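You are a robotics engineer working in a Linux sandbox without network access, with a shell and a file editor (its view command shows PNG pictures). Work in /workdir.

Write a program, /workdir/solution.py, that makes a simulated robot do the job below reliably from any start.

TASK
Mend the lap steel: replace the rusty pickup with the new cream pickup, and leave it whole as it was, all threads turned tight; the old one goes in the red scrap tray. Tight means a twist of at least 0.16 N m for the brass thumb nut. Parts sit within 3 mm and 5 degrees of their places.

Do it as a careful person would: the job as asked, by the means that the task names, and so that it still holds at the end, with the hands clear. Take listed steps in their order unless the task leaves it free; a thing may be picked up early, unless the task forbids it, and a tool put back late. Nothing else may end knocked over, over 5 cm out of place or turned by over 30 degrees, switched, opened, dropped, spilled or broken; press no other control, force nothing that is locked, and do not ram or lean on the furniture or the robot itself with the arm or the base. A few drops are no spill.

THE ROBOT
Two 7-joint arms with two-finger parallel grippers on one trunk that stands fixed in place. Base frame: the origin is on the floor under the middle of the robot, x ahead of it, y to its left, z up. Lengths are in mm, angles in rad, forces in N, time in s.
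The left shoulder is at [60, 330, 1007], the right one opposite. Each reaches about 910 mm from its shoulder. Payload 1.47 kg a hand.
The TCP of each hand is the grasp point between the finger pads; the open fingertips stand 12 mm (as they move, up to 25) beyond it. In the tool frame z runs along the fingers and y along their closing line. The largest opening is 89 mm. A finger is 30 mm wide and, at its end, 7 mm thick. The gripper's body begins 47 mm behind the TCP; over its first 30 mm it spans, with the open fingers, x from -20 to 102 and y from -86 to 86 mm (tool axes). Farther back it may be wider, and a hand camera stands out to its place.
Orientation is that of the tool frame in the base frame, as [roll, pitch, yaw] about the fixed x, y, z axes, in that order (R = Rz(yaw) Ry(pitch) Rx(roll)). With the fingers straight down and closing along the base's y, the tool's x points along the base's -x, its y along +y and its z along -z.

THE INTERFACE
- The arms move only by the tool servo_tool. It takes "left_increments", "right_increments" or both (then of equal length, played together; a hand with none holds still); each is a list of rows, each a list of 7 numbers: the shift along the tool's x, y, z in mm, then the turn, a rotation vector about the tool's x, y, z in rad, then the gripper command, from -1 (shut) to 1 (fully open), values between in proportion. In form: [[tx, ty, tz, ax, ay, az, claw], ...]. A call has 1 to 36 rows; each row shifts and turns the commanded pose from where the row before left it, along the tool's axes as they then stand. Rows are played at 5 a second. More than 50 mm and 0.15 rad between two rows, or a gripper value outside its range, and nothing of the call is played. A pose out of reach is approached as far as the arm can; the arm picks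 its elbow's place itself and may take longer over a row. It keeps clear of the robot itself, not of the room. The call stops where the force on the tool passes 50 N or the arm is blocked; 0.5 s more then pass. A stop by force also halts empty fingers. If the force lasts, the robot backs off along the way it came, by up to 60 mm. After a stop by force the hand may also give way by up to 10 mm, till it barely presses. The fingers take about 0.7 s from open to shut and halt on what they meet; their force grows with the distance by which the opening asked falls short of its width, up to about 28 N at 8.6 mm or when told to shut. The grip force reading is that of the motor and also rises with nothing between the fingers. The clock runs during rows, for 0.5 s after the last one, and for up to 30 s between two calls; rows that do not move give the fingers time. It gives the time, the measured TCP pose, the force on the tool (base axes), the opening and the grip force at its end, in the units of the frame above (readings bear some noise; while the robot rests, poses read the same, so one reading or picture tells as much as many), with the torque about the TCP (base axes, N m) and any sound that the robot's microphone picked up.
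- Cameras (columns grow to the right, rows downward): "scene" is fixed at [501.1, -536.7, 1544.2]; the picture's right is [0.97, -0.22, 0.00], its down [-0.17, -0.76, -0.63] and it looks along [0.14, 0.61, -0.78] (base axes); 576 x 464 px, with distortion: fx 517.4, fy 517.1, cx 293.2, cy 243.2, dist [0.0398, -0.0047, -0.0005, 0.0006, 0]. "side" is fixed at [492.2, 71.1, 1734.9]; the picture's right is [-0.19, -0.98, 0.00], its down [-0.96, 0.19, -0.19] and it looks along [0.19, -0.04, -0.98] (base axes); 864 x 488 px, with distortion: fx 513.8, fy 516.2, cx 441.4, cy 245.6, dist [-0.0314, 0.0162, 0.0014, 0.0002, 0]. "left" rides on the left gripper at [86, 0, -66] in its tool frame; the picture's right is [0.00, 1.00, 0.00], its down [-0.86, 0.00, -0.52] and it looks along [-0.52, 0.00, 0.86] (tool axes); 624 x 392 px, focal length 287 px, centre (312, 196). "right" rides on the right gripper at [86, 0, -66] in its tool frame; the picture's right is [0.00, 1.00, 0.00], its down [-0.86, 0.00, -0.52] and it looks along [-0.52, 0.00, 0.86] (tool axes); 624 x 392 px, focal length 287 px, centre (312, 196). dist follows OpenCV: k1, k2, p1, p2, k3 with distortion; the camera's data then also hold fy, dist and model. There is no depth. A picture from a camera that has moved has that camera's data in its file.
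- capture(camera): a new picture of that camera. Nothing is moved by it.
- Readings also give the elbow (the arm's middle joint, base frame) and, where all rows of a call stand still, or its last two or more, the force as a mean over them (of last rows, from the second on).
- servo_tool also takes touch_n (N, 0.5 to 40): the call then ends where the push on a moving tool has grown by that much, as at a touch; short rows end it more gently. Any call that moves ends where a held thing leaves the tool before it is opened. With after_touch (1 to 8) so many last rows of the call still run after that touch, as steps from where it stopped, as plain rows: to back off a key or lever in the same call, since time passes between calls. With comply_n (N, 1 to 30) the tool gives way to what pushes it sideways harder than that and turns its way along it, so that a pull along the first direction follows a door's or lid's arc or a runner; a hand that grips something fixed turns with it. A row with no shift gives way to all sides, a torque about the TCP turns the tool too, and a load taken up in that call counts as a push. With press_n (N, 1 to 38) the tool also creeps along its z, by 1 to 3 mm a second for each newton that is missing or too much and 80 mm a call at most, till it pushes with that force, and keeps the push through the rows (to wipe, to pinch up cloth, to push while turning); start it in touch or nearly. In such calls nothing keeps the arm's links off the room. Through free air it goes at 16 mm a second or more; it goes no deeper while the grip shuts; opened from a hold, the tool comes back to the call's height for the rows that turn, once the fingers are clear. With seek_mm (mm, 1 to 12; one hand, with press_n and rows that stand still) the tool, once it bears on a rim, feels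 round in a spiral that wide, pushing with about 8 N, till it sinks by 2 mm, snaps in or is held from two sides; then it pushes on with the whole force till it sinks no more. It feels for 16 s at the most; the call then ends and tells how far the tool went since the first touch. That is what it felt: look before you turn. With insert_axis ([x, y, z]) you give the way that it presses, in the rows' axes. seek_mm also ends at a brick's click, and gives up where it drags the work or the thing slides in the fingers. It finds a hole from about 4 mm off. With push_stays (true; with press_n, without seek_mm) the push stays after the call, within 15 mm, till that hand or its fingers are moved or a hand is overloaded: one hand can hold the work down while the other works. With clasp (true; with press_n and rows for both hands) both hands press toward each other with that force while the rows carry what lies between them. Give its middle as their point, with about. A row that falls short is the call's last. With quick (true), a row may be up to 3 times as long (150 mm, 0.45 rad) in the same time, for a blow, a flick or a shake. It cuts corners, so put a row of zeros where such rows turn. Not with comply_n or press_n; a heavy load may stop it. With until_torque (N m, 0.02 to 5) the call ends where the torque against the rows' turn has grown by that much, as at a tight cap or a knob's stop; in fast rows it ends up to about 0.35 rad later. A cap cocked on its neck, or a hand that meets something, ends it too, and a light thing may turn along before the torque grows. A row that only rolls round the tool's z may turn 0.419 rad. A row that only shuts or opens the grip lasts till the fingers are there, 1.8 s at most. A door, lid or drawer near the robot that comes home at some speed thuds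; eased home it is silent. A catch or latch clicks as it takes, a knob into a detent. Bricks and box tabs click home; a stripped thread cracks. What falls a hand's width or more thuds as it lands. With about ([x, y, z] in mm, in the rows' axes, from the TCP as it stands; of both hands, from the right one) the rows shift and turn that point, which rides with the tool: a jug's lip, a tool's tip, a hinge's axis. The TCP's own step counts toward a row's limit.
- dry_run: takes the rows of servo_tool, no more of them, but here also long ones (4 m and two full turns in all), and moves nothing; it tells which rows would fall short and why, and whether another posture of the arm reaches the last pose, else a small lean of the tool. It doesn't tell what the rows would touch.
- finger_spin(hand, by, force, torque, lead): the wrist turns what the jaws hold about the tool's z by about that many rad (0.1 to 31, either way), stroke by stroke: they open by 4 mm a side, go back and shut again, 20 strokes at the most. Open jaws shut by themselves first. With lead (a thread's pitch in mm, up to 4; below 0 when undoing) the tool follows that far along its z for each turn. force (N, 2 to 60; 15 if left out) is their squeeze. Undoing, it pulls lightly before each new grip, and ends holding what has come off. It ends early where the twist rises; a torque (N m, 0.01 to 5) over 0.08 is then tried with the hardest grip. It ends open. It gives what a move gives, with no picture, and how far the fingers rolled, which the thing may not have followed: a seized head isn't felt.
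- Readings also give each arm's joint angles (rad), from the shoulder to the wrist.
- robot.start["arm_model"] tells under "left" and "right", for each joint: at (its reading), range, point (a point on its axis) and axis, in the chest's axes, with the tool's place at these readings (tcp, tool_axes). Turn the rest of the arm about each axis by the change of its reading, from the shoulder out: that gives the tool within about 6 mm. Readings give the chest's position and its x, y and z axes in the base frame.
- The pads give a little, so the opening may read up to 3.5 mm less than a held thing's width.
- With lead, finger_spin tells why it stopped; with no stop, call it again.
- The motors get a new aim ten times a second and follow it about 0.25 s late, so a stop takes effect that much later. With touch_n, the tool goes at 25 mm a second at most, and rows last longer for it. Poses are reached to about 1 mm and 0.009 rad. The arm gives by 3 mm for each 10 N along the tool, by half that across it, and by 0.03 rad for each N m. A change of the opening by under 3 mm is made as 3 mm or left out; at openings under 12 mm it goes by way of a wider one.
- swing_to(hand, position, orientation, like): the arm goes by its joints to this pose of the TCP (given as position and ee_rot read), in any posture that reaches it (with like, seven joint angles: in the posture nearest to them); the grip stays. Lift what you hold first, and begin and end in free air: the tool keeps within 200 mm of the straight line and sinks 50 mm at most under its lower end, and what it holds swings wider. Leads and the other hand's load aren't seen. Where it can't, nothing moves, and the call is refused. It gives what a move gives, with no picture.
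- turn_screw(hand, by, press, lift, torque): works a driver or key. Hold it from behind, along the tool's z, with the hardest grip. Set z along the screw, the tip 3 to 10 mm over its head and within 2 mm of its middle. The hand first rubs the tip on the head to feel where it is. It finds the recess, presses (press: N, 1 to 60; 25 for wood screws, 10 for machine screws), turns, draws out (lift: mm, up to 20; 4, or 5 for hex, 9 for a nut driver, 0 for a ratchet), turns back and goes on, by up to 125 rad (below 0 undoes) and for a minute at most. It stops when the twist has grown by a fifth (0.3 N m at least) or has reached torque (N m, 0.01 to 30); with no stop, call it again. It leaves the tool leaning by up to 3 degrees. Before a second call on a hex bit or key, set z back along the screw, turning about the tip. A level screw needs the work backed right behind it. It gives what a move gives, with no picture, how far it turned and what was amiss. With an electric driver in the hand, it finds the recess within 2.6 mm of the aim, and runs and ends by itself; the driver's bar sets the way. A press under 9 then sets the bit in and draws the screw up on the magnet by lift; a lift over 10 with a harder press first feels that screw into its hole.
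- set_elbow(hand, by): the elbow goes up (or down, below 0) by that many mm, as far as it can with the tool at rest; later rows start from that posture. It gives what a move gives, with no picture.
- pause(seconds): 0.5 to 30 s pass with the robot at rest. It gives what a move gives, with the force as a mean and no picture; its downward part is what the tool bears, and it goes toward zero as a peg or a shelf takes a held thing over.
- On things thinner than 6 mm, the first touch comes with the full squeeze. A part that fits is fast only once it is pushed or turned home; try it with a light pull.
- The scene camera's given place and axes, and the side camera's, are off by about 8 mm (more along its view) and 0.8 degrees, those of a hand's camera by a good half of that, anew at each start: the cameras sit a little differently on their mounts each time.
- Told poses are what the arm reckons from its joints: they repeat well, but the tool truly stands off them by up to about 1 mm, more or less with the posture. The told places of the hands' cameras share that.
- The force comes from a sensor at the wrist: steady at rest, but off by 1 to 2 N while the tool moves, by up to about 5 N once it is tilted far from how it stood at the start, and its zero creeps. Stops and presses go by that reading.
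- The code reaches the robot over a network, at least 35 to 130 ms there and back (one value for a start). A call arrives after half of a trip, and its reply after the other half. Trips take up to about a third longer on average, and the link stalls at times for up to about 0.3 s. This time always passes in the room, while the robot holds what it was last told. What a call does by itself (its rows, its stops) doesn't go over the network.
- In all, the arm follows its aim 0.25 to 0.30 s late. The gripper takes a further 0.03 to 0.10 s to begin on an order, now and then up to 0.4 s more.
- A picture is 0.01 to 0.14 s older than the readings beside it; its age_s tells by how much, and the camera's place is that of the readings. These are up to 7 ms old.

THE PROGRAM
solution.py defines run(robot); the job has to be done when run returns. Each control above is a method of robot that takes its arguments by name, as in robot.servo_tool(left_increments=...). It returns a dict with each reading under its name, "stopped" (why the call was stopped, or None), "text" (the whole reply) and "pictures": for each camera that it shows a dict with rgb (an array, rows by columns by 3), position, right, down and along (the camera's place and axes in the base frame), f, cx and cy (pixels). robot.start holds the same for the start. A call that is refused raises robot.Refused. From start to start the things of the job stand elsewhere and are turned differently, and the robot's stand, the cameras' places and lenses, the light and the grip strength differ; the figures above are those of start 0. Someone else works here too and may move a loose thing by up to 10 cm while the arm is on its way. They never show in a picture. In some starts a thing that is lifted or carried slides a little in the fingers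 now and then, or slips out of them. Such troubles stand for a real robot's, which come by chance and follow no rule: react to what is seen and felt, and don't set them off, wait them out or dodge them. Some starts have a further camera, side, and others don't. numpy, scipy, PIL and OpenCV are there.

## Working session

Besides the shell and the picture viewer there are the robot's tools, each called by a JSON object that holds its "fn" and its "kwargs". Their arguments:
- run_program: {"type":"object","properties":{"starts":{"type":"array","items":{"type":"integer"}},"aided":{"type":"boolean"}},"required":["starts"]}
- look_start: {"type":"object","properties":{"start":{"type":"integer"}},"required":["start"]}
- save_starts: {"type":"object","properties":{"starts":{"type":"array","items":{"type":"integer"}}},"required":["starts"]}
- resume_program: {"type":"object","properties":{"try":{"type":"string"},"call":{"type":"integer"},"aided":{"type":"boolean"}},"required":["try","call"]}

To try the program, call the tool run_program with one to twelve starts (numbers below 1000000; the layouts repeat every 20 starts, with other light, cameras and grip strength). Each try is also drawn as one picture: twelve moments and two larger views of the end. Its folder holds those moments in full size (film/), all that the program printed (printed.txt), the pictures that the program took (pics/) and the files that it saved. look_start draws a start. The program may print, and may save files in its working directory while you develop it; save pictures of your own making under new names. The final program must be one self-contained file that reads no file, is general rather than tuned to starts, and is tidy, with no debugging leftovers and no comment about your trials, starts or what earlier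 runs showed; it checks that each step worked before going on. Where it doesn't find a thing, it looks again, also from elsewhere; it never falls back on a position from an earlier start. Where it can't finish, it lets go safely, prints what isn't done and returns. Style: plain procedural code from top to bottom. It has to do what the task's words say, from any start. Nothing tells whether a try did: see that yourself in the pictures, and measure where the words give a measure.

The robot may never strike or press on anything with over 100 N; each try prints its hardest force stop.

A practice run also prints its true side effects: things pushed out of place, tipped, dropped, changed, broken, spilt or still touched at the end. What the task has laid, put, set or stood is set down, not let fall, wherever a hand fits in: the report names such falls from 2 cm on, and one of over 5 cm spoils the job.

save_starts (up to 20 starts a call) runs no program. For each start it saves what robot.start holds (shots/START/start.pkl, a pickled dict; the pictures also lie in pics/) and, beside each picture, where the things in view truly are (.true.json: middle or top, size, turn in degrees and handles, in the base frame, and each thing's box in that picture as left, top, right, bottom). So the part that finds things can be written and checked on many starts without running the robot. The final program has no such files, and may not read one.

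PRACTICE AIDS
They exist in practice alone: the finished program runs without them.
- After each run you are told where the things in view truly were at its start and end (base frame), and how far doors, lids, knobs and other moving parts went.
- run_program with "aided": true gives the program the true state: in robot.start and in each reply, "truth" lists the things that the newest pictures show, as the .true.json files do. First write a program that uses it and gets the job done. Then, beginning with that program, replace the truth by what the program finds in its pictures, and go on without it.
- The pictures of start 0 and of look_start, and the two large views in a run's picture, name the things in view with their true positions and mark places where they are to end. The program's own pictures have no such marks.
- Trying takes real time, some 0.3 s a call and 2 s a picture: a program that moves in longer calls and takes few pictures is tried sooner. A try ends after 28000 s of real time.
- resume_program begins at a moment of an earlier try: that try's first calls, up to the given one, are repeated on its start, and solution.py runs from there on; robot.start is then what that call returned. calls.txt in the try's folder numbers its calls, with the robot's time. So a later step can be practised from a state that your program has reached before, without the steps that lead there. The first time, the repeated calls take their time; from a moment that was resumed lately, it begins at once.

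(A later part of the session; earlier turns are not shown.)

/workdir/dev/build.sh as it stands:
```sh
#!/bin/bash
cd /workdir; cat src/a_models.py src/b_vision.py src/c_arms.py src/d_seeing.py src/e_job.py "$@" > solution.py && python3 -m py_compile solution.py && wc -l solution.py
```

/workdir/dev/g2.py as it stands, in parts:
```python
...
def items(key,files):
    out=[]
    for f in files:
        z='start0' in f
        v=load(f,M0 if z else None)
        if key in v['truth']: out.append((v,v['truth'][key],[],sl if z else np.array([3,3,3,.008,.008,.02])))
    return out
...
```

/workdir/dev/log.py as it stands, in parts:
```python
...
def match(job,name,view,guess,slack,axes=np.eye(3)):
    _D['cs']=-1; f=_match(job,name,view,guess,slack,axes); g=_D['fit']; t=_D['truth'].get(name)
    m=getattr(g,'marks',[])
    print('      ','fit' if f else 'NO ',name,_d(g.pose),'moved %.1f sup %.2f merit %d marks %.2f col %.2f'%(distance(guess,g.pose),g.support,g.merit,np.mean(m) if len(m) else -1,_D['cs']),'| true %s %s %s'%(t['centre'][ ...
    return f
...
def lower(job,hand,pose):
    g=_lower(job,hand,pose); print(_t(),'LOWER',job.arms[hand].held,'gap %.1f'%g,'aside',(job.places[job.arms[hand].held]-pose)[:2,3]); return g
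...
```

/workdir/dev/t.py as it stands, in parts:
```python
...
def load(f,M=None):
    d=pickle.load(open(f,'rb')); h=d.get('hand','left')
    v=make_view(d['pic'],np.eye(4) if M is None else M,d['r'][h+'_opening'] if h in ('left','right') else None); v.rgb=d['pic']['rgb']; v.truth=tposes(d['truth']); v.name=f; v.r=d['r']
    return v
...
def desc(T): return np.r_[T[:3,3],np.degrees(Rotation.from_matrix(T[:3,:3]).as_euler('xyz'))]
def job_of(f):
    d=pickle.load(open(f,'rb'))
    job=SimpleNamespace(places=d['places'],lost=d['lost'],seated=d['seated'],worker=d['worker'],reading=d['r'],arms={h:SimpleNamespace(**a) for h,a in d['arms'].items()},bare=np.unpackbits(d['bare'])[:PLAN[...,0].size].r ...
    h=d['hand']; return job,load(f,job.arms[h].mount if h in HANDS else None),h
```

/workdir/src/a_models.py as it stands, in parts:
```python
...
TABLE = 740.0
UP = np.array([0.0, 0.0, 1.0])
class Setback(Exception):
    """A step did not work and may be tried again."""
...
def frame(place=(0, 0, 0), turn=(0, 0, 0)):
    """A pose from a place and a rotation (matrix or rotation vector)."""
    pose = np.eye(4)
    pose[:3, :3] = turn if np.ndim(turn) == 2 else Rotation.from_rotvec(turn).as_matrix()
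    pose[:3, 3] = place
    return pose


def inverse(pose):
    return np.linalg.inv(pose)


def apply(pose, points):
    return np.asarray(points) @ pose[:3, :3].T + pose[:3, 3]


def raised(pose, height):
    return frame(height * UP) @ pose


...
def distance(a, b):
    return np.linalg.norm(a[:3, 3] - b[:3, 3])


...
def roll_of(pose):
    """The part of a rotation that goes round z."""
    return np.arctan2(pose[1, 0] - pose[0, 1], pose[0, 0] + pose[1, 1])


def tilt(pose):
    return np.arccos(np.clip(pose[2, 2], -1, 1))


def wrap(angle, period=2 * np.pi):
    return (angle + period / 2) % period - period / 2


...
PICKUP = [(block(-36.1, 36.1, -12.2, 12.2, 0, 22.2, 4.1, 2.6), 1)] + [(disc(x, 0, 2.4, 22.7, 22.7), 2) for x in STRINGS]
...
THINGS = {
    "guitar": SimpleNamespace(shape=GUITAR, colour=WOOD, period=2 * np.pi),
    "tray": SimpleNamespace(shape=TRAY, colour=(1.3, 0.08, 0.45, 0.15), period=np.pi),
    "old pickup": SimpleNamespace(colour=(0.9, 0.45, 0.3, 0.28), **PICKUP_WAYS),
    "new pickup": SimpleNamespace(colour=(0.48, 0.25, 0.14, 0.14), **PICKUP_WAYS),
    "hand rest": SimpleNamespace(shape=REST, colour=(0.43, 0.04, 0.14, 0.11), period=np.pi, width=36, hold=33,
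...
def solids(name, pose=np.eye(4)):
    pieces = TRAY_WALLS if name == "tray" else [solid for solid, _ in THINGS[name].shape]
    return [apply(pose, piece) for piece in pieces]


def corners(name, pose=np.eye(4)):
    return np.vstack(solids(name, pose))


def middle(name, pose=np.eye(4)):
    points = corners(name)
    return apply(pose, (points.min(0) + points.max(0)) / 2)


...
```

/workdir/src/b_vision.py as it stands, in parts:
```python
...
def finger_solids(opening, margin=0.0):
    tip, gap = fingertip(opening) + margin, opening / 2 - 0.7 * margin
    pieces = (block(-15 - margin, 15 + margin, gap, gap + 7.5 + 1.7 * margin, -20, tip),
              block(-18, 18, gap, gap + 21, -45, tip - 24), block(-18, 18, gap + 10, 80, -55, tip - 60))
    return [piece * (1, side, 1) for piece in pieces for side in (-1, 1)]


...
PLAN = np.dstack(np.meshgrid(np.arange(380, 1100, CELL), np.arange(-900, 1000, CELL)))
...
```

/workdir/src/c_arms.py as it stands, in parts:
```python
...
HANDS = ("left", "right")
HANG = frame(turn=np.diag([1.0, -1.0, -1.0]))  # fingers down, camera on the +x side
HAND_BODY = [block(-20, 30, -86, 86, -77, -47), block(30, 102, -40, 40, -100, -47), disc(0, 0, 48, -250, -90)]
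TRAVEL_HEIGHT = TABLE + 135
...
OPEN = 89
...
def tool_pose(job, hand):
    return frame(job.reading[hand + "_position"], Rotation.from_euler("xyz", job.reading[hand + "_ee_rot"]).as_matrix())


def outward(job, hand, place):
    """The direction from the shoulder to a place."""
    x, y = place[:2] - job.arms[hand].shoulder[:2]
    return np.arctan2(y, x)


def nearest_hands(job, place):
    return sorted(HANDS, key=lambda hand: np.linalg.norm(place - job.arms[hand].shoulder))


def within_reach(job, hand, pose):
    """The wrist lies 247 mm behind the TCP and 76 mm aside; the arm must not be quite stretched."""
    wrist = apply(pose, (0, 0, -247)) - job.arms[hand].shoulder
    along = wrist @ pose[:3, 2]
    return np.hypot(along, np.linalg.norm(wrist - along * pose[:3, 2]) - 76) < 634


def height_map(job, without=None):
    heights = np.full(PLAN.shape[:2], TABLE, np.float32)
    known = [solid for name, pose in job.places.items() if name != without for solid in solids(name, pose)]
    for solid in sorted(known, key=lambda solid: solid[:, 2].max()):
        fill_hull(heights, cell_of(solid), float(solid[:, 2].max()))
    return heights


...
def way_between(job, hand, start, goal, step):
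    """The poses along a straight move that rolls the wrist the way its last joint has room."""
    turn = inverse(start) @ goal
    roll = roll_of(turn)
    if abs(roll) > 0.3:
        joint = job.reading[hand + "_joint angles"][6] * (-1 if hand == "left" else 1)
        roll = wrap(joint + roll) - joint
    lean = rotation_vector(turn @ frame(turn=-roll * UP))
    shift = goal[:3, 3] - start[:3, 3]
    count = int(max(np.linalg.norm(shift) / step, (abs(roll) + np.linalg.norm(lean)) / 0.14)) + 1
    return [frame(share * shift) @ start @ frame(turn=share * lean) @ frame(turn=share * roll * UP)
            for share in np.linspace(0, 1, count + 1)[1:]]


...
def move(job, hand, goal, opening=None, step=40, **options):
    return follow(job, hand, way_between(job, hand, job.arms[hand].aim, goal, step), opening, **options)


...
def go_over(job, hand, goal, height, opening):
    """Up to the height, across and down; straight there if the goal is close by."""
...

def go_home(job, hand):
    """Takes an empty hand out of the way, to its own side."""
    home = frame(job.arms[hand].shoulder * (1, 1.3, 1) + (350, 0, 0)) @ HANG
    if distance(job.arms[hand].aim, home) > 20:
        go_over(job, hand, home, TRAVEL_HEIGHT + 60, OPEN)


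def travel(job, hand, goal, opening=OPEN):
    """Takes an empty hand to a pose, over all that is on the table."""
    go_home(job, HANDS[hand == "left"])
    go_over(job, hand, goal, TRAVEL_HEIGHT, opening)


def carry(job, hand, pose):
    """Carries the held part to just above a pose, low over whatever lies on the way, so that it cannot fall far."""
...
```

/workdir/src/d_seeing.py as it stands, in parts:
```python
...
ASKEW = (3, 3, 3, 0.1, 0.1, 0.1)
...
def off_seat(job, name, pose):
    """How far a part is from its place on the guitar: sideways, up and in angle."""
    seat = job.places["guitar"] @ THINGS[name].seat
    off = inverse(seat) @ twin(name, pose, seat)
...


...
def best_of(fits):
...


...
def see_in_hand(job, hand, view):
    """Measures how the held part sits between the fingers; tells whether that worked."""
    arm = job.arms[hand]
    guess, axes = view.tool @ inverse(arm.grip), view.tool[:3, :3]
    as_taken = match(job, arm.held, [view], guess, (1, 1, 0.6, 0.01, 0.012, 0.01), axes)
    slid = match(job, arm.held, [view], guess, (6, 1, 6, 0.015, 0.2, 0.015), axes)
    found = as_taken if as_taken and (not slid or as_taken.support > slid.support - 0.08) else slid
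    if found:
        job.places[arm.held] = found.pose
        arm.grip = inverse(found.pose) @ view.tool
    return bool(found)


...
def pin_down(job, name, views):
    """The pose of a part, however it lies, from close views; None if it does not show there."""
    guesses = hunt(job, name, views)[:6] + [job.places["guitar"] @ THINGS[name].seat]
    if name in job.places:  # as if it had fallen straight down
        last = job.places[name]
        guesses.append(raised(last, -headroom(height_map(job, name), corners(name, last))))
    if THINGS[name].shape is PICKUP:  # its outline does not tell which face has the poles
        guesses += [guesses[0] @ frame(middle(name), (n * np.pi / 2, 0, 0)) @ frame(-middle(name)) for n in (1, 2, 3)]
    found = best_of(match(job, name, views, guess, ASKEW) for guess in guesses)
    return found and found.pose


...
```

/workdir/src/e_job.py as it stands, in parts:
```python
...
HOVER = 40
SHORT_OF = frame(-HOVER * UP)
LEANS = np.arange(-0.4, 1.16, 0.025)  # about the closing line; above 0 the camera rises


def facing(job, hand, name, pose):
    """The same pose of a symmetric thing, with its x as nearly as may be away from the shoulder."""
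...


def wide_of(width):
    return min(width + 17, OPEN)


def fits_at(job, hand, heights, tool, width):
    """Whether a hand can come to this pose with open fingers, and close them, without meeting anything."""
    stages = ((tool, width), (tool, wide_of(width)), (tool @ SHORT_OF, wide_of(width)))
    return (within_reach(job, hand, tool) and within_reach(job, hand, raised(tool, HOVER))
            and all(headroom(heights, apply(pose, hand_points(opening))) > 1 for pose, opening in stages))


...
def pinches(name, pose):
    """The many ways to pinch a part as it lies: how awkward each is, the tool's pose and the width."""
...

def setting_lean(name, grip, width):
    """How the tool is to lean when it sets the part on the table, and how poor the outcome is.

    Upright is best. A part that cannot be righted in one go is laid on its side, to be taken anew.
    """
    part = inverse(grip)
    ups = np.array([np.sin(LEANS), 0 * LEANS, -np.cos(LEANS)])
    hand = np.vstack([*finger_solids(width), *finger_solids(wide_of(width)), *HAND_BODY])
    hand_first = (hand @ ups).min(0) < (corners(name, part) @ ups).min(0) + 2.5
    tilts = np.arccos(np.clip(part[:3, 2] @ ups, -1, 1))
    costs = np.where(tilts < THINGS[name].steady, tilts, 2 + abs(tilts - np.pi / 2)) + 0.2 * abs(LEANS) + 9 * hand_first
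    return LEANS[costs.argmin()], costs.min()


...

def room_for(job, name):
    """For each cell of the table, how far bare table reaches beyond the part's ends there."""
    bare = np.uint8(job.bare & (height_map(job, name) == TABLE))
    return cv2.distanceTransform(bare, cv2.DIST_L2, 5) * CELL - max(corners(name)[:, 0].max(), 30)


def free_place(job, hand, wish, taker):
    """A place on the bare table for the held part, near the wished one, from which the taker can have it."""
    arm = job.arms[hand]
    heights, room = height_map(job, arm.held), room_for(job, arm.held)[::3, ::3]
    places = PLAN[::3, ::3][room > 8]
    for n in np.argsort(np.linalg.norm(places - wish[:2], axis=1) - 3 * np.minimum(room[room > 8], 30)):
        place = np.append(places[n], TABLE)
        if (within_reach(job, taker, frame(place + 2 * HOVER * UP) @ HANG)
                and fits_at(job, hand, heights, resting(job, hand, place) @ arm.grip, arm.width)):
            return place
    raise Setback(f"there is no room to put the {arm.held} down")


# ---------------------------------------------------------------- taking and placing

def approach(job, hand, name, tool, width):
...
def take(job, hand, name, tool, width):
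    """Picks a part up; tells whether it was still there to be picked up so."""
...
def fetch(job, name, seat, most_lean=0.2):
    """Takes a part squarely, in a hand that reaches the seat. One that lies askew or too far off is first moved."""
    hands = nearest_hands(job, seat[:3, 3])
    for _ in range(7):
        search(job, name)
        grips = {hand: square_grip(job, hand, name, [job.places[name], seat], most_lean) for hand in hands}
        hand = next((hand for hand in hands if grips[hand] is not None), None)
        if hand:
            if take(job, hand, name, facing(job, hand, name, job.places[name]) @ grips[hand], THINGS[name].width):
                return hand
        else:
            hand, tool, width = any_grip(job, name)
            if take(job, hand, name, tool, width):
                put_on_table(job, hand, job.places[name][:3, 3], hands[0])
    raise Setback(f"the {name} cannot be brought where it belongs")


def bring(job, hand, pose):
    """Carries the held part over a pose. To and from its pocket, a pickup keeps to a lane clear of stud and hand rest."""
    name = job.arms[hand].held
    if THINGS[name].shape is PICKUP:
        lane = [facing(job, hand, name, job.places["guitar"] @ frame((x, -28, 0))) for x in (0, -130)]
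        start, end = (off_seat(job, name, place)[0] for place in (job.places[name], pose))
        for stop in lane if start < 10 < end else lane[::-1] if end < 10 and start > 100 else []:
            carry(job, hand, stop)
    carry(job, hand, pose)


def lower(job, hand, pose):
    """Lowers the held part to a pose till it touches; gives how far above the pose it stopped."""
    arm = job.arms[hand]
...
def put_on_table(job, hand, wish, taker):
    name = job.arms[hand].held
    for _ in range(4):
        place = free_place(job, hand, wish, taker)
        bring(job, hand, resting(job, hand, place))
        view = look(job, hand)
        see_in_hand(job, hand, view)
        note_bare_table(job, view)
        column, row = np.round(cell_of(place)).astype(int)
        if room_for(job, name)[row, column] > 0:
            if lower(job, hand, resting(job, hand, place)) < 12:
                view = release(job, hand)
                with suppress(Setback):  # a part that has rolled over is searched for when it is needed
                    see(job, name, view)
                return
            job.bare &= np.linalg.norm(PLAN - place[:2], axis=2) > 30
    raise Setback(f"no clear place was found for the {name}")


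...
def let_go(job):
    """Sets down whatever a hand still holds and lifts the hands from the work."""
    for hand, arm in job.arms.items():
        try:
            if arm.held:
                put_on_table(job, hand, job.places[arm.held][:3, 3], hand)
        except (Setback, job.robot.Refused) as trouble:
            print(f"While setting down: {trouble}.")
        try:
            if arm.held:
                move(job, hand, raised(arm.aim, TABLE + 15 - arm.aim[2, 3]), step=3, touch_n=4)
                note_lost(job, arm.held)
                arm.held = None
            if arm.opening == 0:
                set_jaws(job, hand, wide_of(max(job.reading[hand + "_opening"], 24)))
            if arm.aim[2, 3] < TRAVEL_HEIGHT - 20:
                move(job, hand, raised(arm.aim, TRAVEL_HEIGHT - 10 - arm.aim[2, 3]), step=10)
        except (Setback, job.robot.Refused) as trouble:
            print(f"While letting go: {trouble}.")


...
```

View /workdir/v/m1.png

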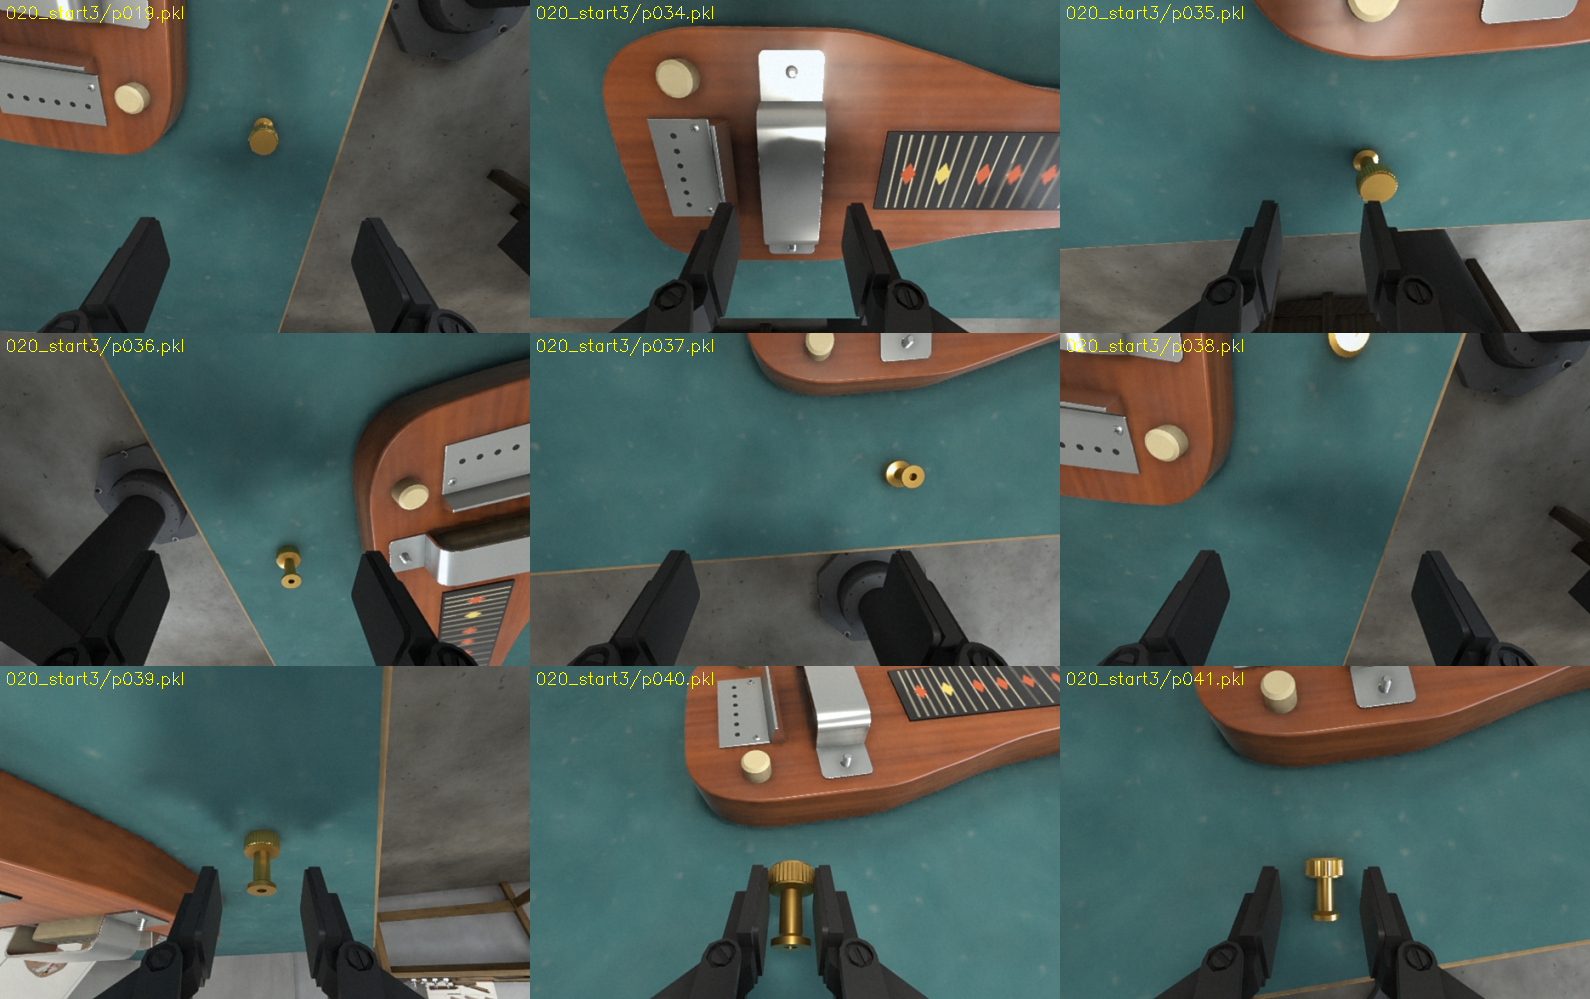

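```bash
cd /workdir; python3 - <<'E'
import pickle,numpy as np
for i in range(34,45):
    d=pickle.load(open(f'/workdir/runs/020_start3/p{i:03}.pkl','rb'))
    print(i,d['r']['t'],d['by'],d['r']['left_position'],np.degrees(d['r']['left_ee_rot']).round(),d['r']['left_joint angles'],d['r']['left_elbow'])
s=pickle.load(open('/workdir/shots/0/start.pkl','rb'))
for h in('left','right'):
    for k,v in s['arm_model'][h].items(): print(h,k,v)
E
tail -18 runs/020_start3/calls.txt; grep -rn "dry_run" dev/*.py | head
```

```text
34 521.0 release [730.1, 200.1, 854.4] [180.  -3.   0.] [0.187, 0.815, 0.012, 1.189, -0.024, 1.08, 0.208] [305.1, 283.0, 1169.9]
35 525.5 approach [577.7, 288.2, 829.3] [-180.    1.   -5.] [0.07, 0.347, 0.01, 2.009, -0.005, 0.794, 0.003] [209.1, 319.0, 1265.1]
36 531.8 look_at [574.9, 284.9, 862.7] [180.   0.  72.] [0.218, 0.279, -0.14, 2.005, 0.052, 0.859, 1.316] [189.1, 309.0, 1273.9]
37 536.2 look_at [541.1, 291.2, 879.5] [-180.  -20.   -5.] [0.14, -0.01, -0.059, 2.461, -0.002, 0.346, 0.0] [109.0, 325.9, 1301.0]
38 540.5 look_at [575.6, 290.4, 862.3] [180.  -0. -82.] [0.051, 0.279, 0.028, 2.004, -0.009, 0.86, -1.349] [191.1, 321.9, 1273.9]
39 575.0 approach [562.1, 159.1, 806.1] [ 180.   26. -111.] [0.405, 0.471, 0.084, 1.925, -0.63, 0.911, -1.014] [223.1, 255.1, 1244.0]
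40 587.5 put_on_table [567.2, 253.3, 811.0] [-180.  -54.   -9.] [-0.243, 0.267, 0.375, 2.388, -3.054, 0.443, 2.965] [185.0, 341.0, 1276.8]
41 597.0 release [544.3, 256.5, 801.5] [180. -41.  -9.] [-0.559, 0.323, 0.627, 2.313, -2.724, 0.171, 2.527] [188.8, 375.0, 1271.0]
42 609.3 look_at [576.7, 248.6, 863.4] [-180.   -0.   69.] [0.389, 0.878, -0.49, 1.126, -2.749, -1.229, -2.014] [305.1, 256.1, 1158.8]
43 619.4 look_at [542.2, 257.6, 881.1] [-180.  -20.   -9.] [1.114, 0.92, -1.508, 1.976, -1.854, -1.077, 2.119] [211.0, 142.0, 1182.1]
44 623.8 look_at [577.7, 255.5, 863.2] [180.   0. -86.] [0.639, 1.1, -1.164, 1.192, -2.168, -1.414, 1.236] [306.2, 208.1, 1122.0]
left at [0.6072, -0.50702, -0.28658, 2.204, -0.1391, 1.42908, -2.76687]
left range [[-3.05433, 3.05433], [-2.02458, 2.05949], [-3.05433, 3.05433], [-0.05236, 3.15905], [-3.05433, 3.05433], [-1.65806, 3.10669], [-3.05433, 3.05433]]
left point [[60.0, 330.0, 0.0], [60.0, 330.0, 0.0], [-56.9, 411.2, 256.1], [-12.2, 398.3, 280.6], [317.3, 280.1, 308.0], [317.3, 280.1, 308.0], [388.0, 252.3, 211.0]]
left axis [[0.0, 0.0, -1.0], [0.5705, 0.8213, 0.0], [0.3988, -0.2771, -0.8742], [0.3444, 0.9287, -0.1372], [-0.9211, 0.3625, 0.1417], [0.3662, 0.9305, 0.0], [0.0004, -0.0001, 1.0]]
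left slides [False, False, False, False, False, False, False]
left tcp [387.9, 252.3, 61.2]
left tool_axes [[-1.0, 0.0002, 0.0004], [0.0002, 1.0, 0.0001], [-0.0004, 0.0001, -1.0]]
right at [0.81699, -0.15691, -0.30578, 1.96821, -0.04904, 1.32418, -2.6145]
right range [[-3.05433, 3.05433], [-2.02458, 2.05949], [-3.05433, 3.05433], [-0.05236, 3.15905], [-3.05433, 3.05433], [-1.65806, 3.10669], [-3.05433, 3.05433]]
right point [[60.0, -330.0, 0.0], [60.0, -330.0, 0.0], [28.7, -363.4, 289.4], [74.0, -338.1, 297.2], [379.4, -164.9, 288.4], [379.4, -164.9, 288.4], [445.0, -126.8, 191.3]]
right axis [[0.0, 0.0, 1.0], [-0.7291, 0.6844, 0.0], [-0.1069, -0.1139, 0.9877], [-0.4919, 0.8694, 0.047], [0.8381, 0.4874, -0.2449], [-0.5029, 0.8644, -0.0006], [-0.0004, -0.0009, -1.0]]
right slides [False, False, False, False, False, False, False]
right tcp [445.0, -126.9, 41.5]
right tool_axes [[-1.0, 0.0001, 0.0004], [0.0001, 1.0, -0.0009], [-0.0004, -0.0009, -1.0]]
179 598.8 s servo_tool
180 606.7 s servo_tool
181 608.4 s servo_tool
182 609.3 s servo_tool
183 609.4 s capture
184 610.4 s servo_tool
185 618.2 s servo_tool
186 619.4 s servo_tool
187 619.5 s capture
188 622.8 s servo_tool
189 623.8 s servo_tool
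190 623.9 s capture
191 643.9 s servo_tool
192 646.3 s servo_tool
193 663.5 s servo_tool
194 664.9 s servo_tool
195 666.0 s servo_tool
196 667.0 s servo_tool
dev/x1.py:5:    r=job.robot.dry_run(right_increments=[[0,0,-50,0,0,0,1],[400,0,0,0,0,0,1]]); print({k:v for k,v in r.items() if k!='pictures'})
```

View /workdir/runs/020_start3/film.png

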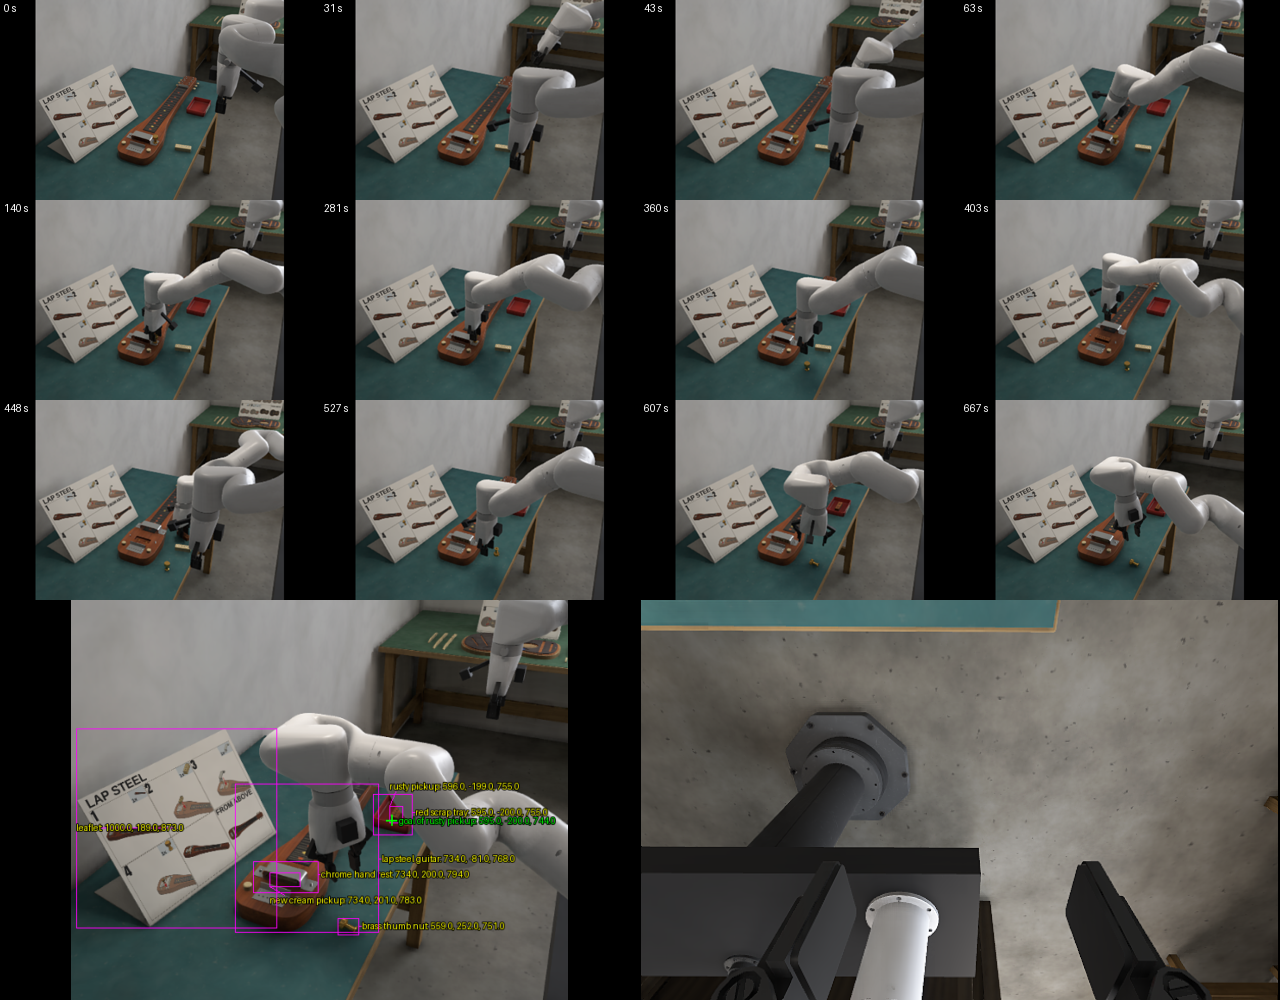

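```bash
cd /workdir; python3 - <<'E'
def sub(p,a,b):
    s=open(p).read(); assert s.count(a)==1,(p,a,s.count(a)); open(p,'w').write(s.replace(a,b))
def between(p,a,b,new):
    s=open(p).read(); i=s.index(a); j=s.index(b,i); open(p,'w').write(s[:i]+new+s[j:])
A,B,C,D,E=('src/%s.py'%n for n in('a_models','b_vision','c_arms','d_seeing','e_job'))
between(A,"def corners(","def middle(",'''@cache
def own_corners(name):
    return np.vstack(solids(name))


def corners(name, pose=np.eye(4)):
    return apply(pose, own_corners(name))


''')
sub(C,'''def height_map(''','''def is_easy(job, hand, pose):
    """Whether the arm reaches a pose without straightening its wrist or winding it up."""
    facing_out = frame(turn=-outward(job, hand, pose[:3, 3]) * UP) @ pose
    return within_reach(job, hand, pose) and facing_out[0, 2] < 0.45 and abs(roll_of(facing_out @ HANG)) < 2.4


def height_map(''')
sub(C,'''        joint = job.reading[hand + "_joint angles"][6] * (-1 if hand == "left" else 1)
        roll = wrap(joint + roll) - joint
''','''        joints = job.reading[hand + "_joint angles"]
        wound = (joints[4] + joints[6]) * (-1 if hand == "left" else 1)
        wound += outward(job, hand, goal[:3, 3]) - outward(job, hand, start[:3, 3])
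        roll = wrap(wound + roll) - wound
''')
sub(C,"rolls the wrist the way its last joint has room","rolls the wrist the way it has room")
between(C,"def go_home(","def travel(",'''def home_of(job, hand):
    return frame(job.arms[hand].shoulder * (1, 1.3, 1) + (350, 0, 0)) @ HANG


def go_home(job, hand):
    """Takes an empty hand out of the way, to its own side."""
    if distance(job.arms[hand].aim, home_of(job, hand)) > 20:
        go_over(job, hand, home_of(job, hand), TRAVEL_HEIGHT + 60, OPEN)


def unwind(job, hand):
    """Swings an empty hand home by its joints if its wrist has turned over."""
    arm, home = job.arms[hand], home_of(job, hand)
    if abs(job.reading[hand + "_joint angles"][4]) > 1.9:
        with suppress(Setback):
            move(job, hand, raised(arm.aim, max(0, TRAVEL_HEIGHT + 60 - arm.aim[2, 3])))
        job.reading = job.robot.swing_to(hand=hand, position=home[:3, 3].tolist(), orientation=[np.pi, 0, 0],
                                         like=[0, -0.5, 0, 2.3, 0, 1.3, 0])
        arm.aim = tool_pose(job, hand)


''')
sub(C,'''    go_home(job, HANDS[hand == "left"])
''','''    go_home(job, HANDS[hand == "left"])
    unwind(job, hand)
''')
sub(E,'''    return (within_reach(job, hand, tool) and within_reach(job, hand, raised(tool, HOVER))
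''','''    return (is_easy(job, hand, tool) and within_reach(job, hand, raised(tool, HOVER))
''')
between(E,"def setting_lean(","def room_for(",'''@cache
def hand_depths(width):
    """How far a hand reaches below its TCP at each lean, both holding this width and letting it go."""
    return (np.vstack([*finger_solids(width), *finger_solids(wide_of(width)), *HAND_BODY]) @ UPS).min(0)


def setting_lean(name, grip, width):
    """How the tool is to lean when it sets the part on the table, and how poor the outcome is.

    Upright is best. A part that cannot be righted in one go is laid on its side, to be taken anew.
    """
    part = inverse(grip)
    hand_first = hand_depths(width) < (corners(name, part) @ UPS).min(0) + 2.5
    tilts = np.arccos(np.clip(part[:3, 2] @ UPS, -1, 1))
    costs = np.where(tilts < THINGS[name].steady, tilts, 2 + abs(tilts - np.pi / 2)) + 0.2 * abs(LEANS) + 9 * hand_first
    return LEANS[costs.argmin()], costs.min()


def any_grip(job, name):
    """The hand, tool pose and width with which a part is best taken as it lies and set down again."""
    pose, heights = job.places[name], height_map(job, name)
    plans = sorted(((cost + setting_lean(name, inverse(pose) @ tool, width)[1], tool, width)
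                    for cost, tool, width in pinches(name, pose)), key=lambda plan: plan[0])
    hands = nearest_hands(job, pose[:3, 3])
    for (_, tool, width), hand in product(plans, hands):
        if fits_at(job, hand, heights, tool, width):
            return hand, tool, width
    raise Setback(f"there is no way to take the {name} as it lies")


def resting(job, hand, place, aside):
    """The pose in which a hand, turned aside from facing outward, sets its part on the table at a place."""
    arm = job.arms[hand]
    lean, _ = setting_lean(arm.held, arm.grip, arm.width)
    pose = frame(turn=(outward(job, hand, place) + aside) * UP) @ HANG @ frame(turn=(0, lean, 0)) @ inverse(arm.grip)
    return frame(place - (*middle(arm.held, pose)[:2], corners(arm.held, pose)[:, 2].min())) @ pose


''')
sub(E,'''# about the closing line; above 0 the camera rises
''','''# about the closing line; above 0 the camera rises
UPS = np.array([np.sin(LEANS), 0 * LEANS, -np.cos(LEANS)])  # upward at each lean, in the tool's frame
''')
between(E,"def free_place(","# ---------------------------------------------------------------- taking",'''def free_place(job, hand, wish, taker):
    """A place on the bare table near the wished one, from which the taker can have the held part; and the hand's turn."""
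    arm = job.arms[hand]
    heights, room = height_map(job, arm.held), room_for(job, arm.held)[::3, ::3]
    places = np.c_[PLAN[::3, ::3][room > 8], np.full((room > 8).sum(), TABLE)]
    places = places[np.argsort(np.linalg.norm(places - wish, axis=1) - 3 * np.minimum(room[room > 8], 30))]
    lean, outcome = setting_lean(arm.held, arm.grip, arm.width)
    for place, aside in product(places, (0,) if outcome < 2 and lean < 0.4 else (np.pi / 2, -np.pi / 2)):
        if (within_reach(job, taker, frame(place + 2 * HOVER * UP) @ HANG)
                and fits_at(job, hand, heights, resting(job, hand, place, aside) @ arm.grip, arm.width)):
            return place, aside
    raise Setback(f"there is no room to put the {arm.held} down")


''')
sub(E,'''        place = free_place(job, hand, wish, taker)
        bring(job, hand, resting(job, hand, place))''','''        place, aside = free_place(job, hand, wish, taker)
        bring(job, hand, resting(job, hand, place, aside))''')
sub(E,"lower(job, hand, resting(job, hand, place))","lower(job, hand, resting(job, hand, place, aside))")
sub(E,'''            if take(job, hand, name, facing(job, hand, name, job.places[name]) @ grips[hand], THINGS[name].width):
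''','''            job.places[name] = facing(job, hand, name, job.places[name])
            if take(job, hand, name, job.places[name] @ grips[hand], THINGS[name].width):
''')
between(E,"    if THINGS[name].shape is PICKUP:\n        lane","    carry(job, hand, pose)\n\n\ndef lower",'''    if THINGS[name].shape is PICKUP:
        here, lane = job.places[name], [frame(job.places["guitar"][:3, :3] @ (x, -28, 0)) for x in (0, -130)]
        start, end = off_seat(job, name, here)[0], off_seat(job, name, pose)[0]
        if start < 10 < end:
            for shift in lane:
                carry(job, hand, shift @ here)
        elif end < 10 and start > 100:
            for shift in reversed(lane):
                carry(job, hand, shift @ pose)
''')
sub(E,'''                move(job, hand, raised(arm.aim, TRAVEL_HEIGHT - 10 - arm.aim[2, 3]), step=10)
''','''                move(job, hand, raised(arm.aim, TRAVEL_HEIGHT - 10 - arm.aim[2, 3]), step=10)
            unwind(job, hand)
''')
between(D,"    if THINGS[name].shape is PICKUP:  # its outline","    found = best_of(match(job, name, views, guess, ASKEW)",'''    # An outline hardly tells which side is up.
    guesses += [guesses[0] @ frame(middle(name), (n * np.pi / 2, 0, 0)) @ frame(-middle(name)) for n in (1, 2, 3)]
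''')
between(D,"    as_taken = match(","    if found:\n        job.places[arm.held]",'''    as_taken, sunk, slid = (match(job, arm.held, [view], guess, (x, 1, z, 0.01, pitch, 0.01), axes)
                            for x, z, pitch in ((1, 0.6, 0.012), (0.7, 6, 0.03), (6, 6, 0.2)))
    found = None
    for other, margin in ((as_taken, 0), (sunk, 0.02), (slid, 0.08)):
        if other and (not found or other.support > found.support + margin):
            found = other
''')
E
dev/build.sh dev/log.py; cat > dev/t5.py <<'E'
exec(open('/workdir/dev/t.py').read())
job,v,h=job_of('runs/020_start3/p044.pkl')
for name,pose in (('nut',frame((540,255,749),Rotation.from_euler('xyz',(0,84,y),degrees=True).as_matrix())) for y in range(0,360,45)):
    job.places[name]=pose; t=time.time(); hand,tool,w=any_grip(job,name); t=time.time()-t
    a=job.arms[hand]; a.held=name;a.grip=inverse(pose)@tool;a.width=w
    t2=time.time();place,aside=free_place(job,hand,pose[:3,3],hand); r=resting(job,hand,place,aside);t2=time.time()-t2
    print(desc(pose)[3:],hand,desc(tool),w,'%.1f %.1f'%(t,t2),place,aside,desc(r@a.grip),np.degrees(tilt(r)).round())
    a.held=None
E
python3 dev/t5.py
```

```text
1464 solution.py
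[ 0. 84.  0.] left [573.64 255.   778.23 180.    17.19   0.  ] 24 0.3 0.0 [560. 252. 740.] 1.5707963267948966 [556.11 227.04 777.06 180.   -65.89  81.15] 1.0
[-0. 84. 45.] left [565.53 280.53 769.3  180.    17.19  45.  ] 24 0.2 0.0 [560. 252. 740.] 1.5707963267948966 [557.52 236.09 778.44 180.   -65.89  81.15] 1.0
[ 0. 84. 90.] left [540.   291.11 769.3  180.    17.19  90.  ] 24 0.3 0.0 [560. 252. 740.] 1.5707963267948966 [557.52 236.09 778.44 180.   -65.89  81.15] 1.0
[ -0.  84. 135.] left [507.24 281.75 774.9  167.61  25.26 128.45] 24 0.3 0.0 [560. 252. 740.] 1.5707963267948966 [ 556.7   230.84  784.99 -180.    -57.3    81.15] 1.0
[  0.  84. 180.] right [503.89 255.   769.3  180.    17.19 180.  ] 24 0.3 0.0 [560.  81. 740.] -1.5707963267948966 [ 549.78   93.43  778.44 -180.    -65.89  -50.58] 1.0
[   0.   84. -135.] left [ 514.47  229.47  769.3  -180.     17.19 -135.  ] 24 0.3 0.0 [560. 252. 740.] 1.5707963267948966 [557.52 236.09 778.44 180.   -65.89  81.15] 1.0
[  0.  84. -90.] left [ 540.    218.89  769.3  -180.     17.19  -90.  ] 24 0.2 0.0 [560. 252. 740.] 1.5707963267948966 [557.52 236.09 778.44 180.   -65.89  81.15] 1.0
[ -0.  84. -45.] left [565.53 229.47 769.3  180.    17.19 -45.  ] 24 0.2 0.0 [560. 252. 740.] 1.5707963267948966 [557.52 236.09 778.44 180.   -65.89  81.15] 1.0
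```

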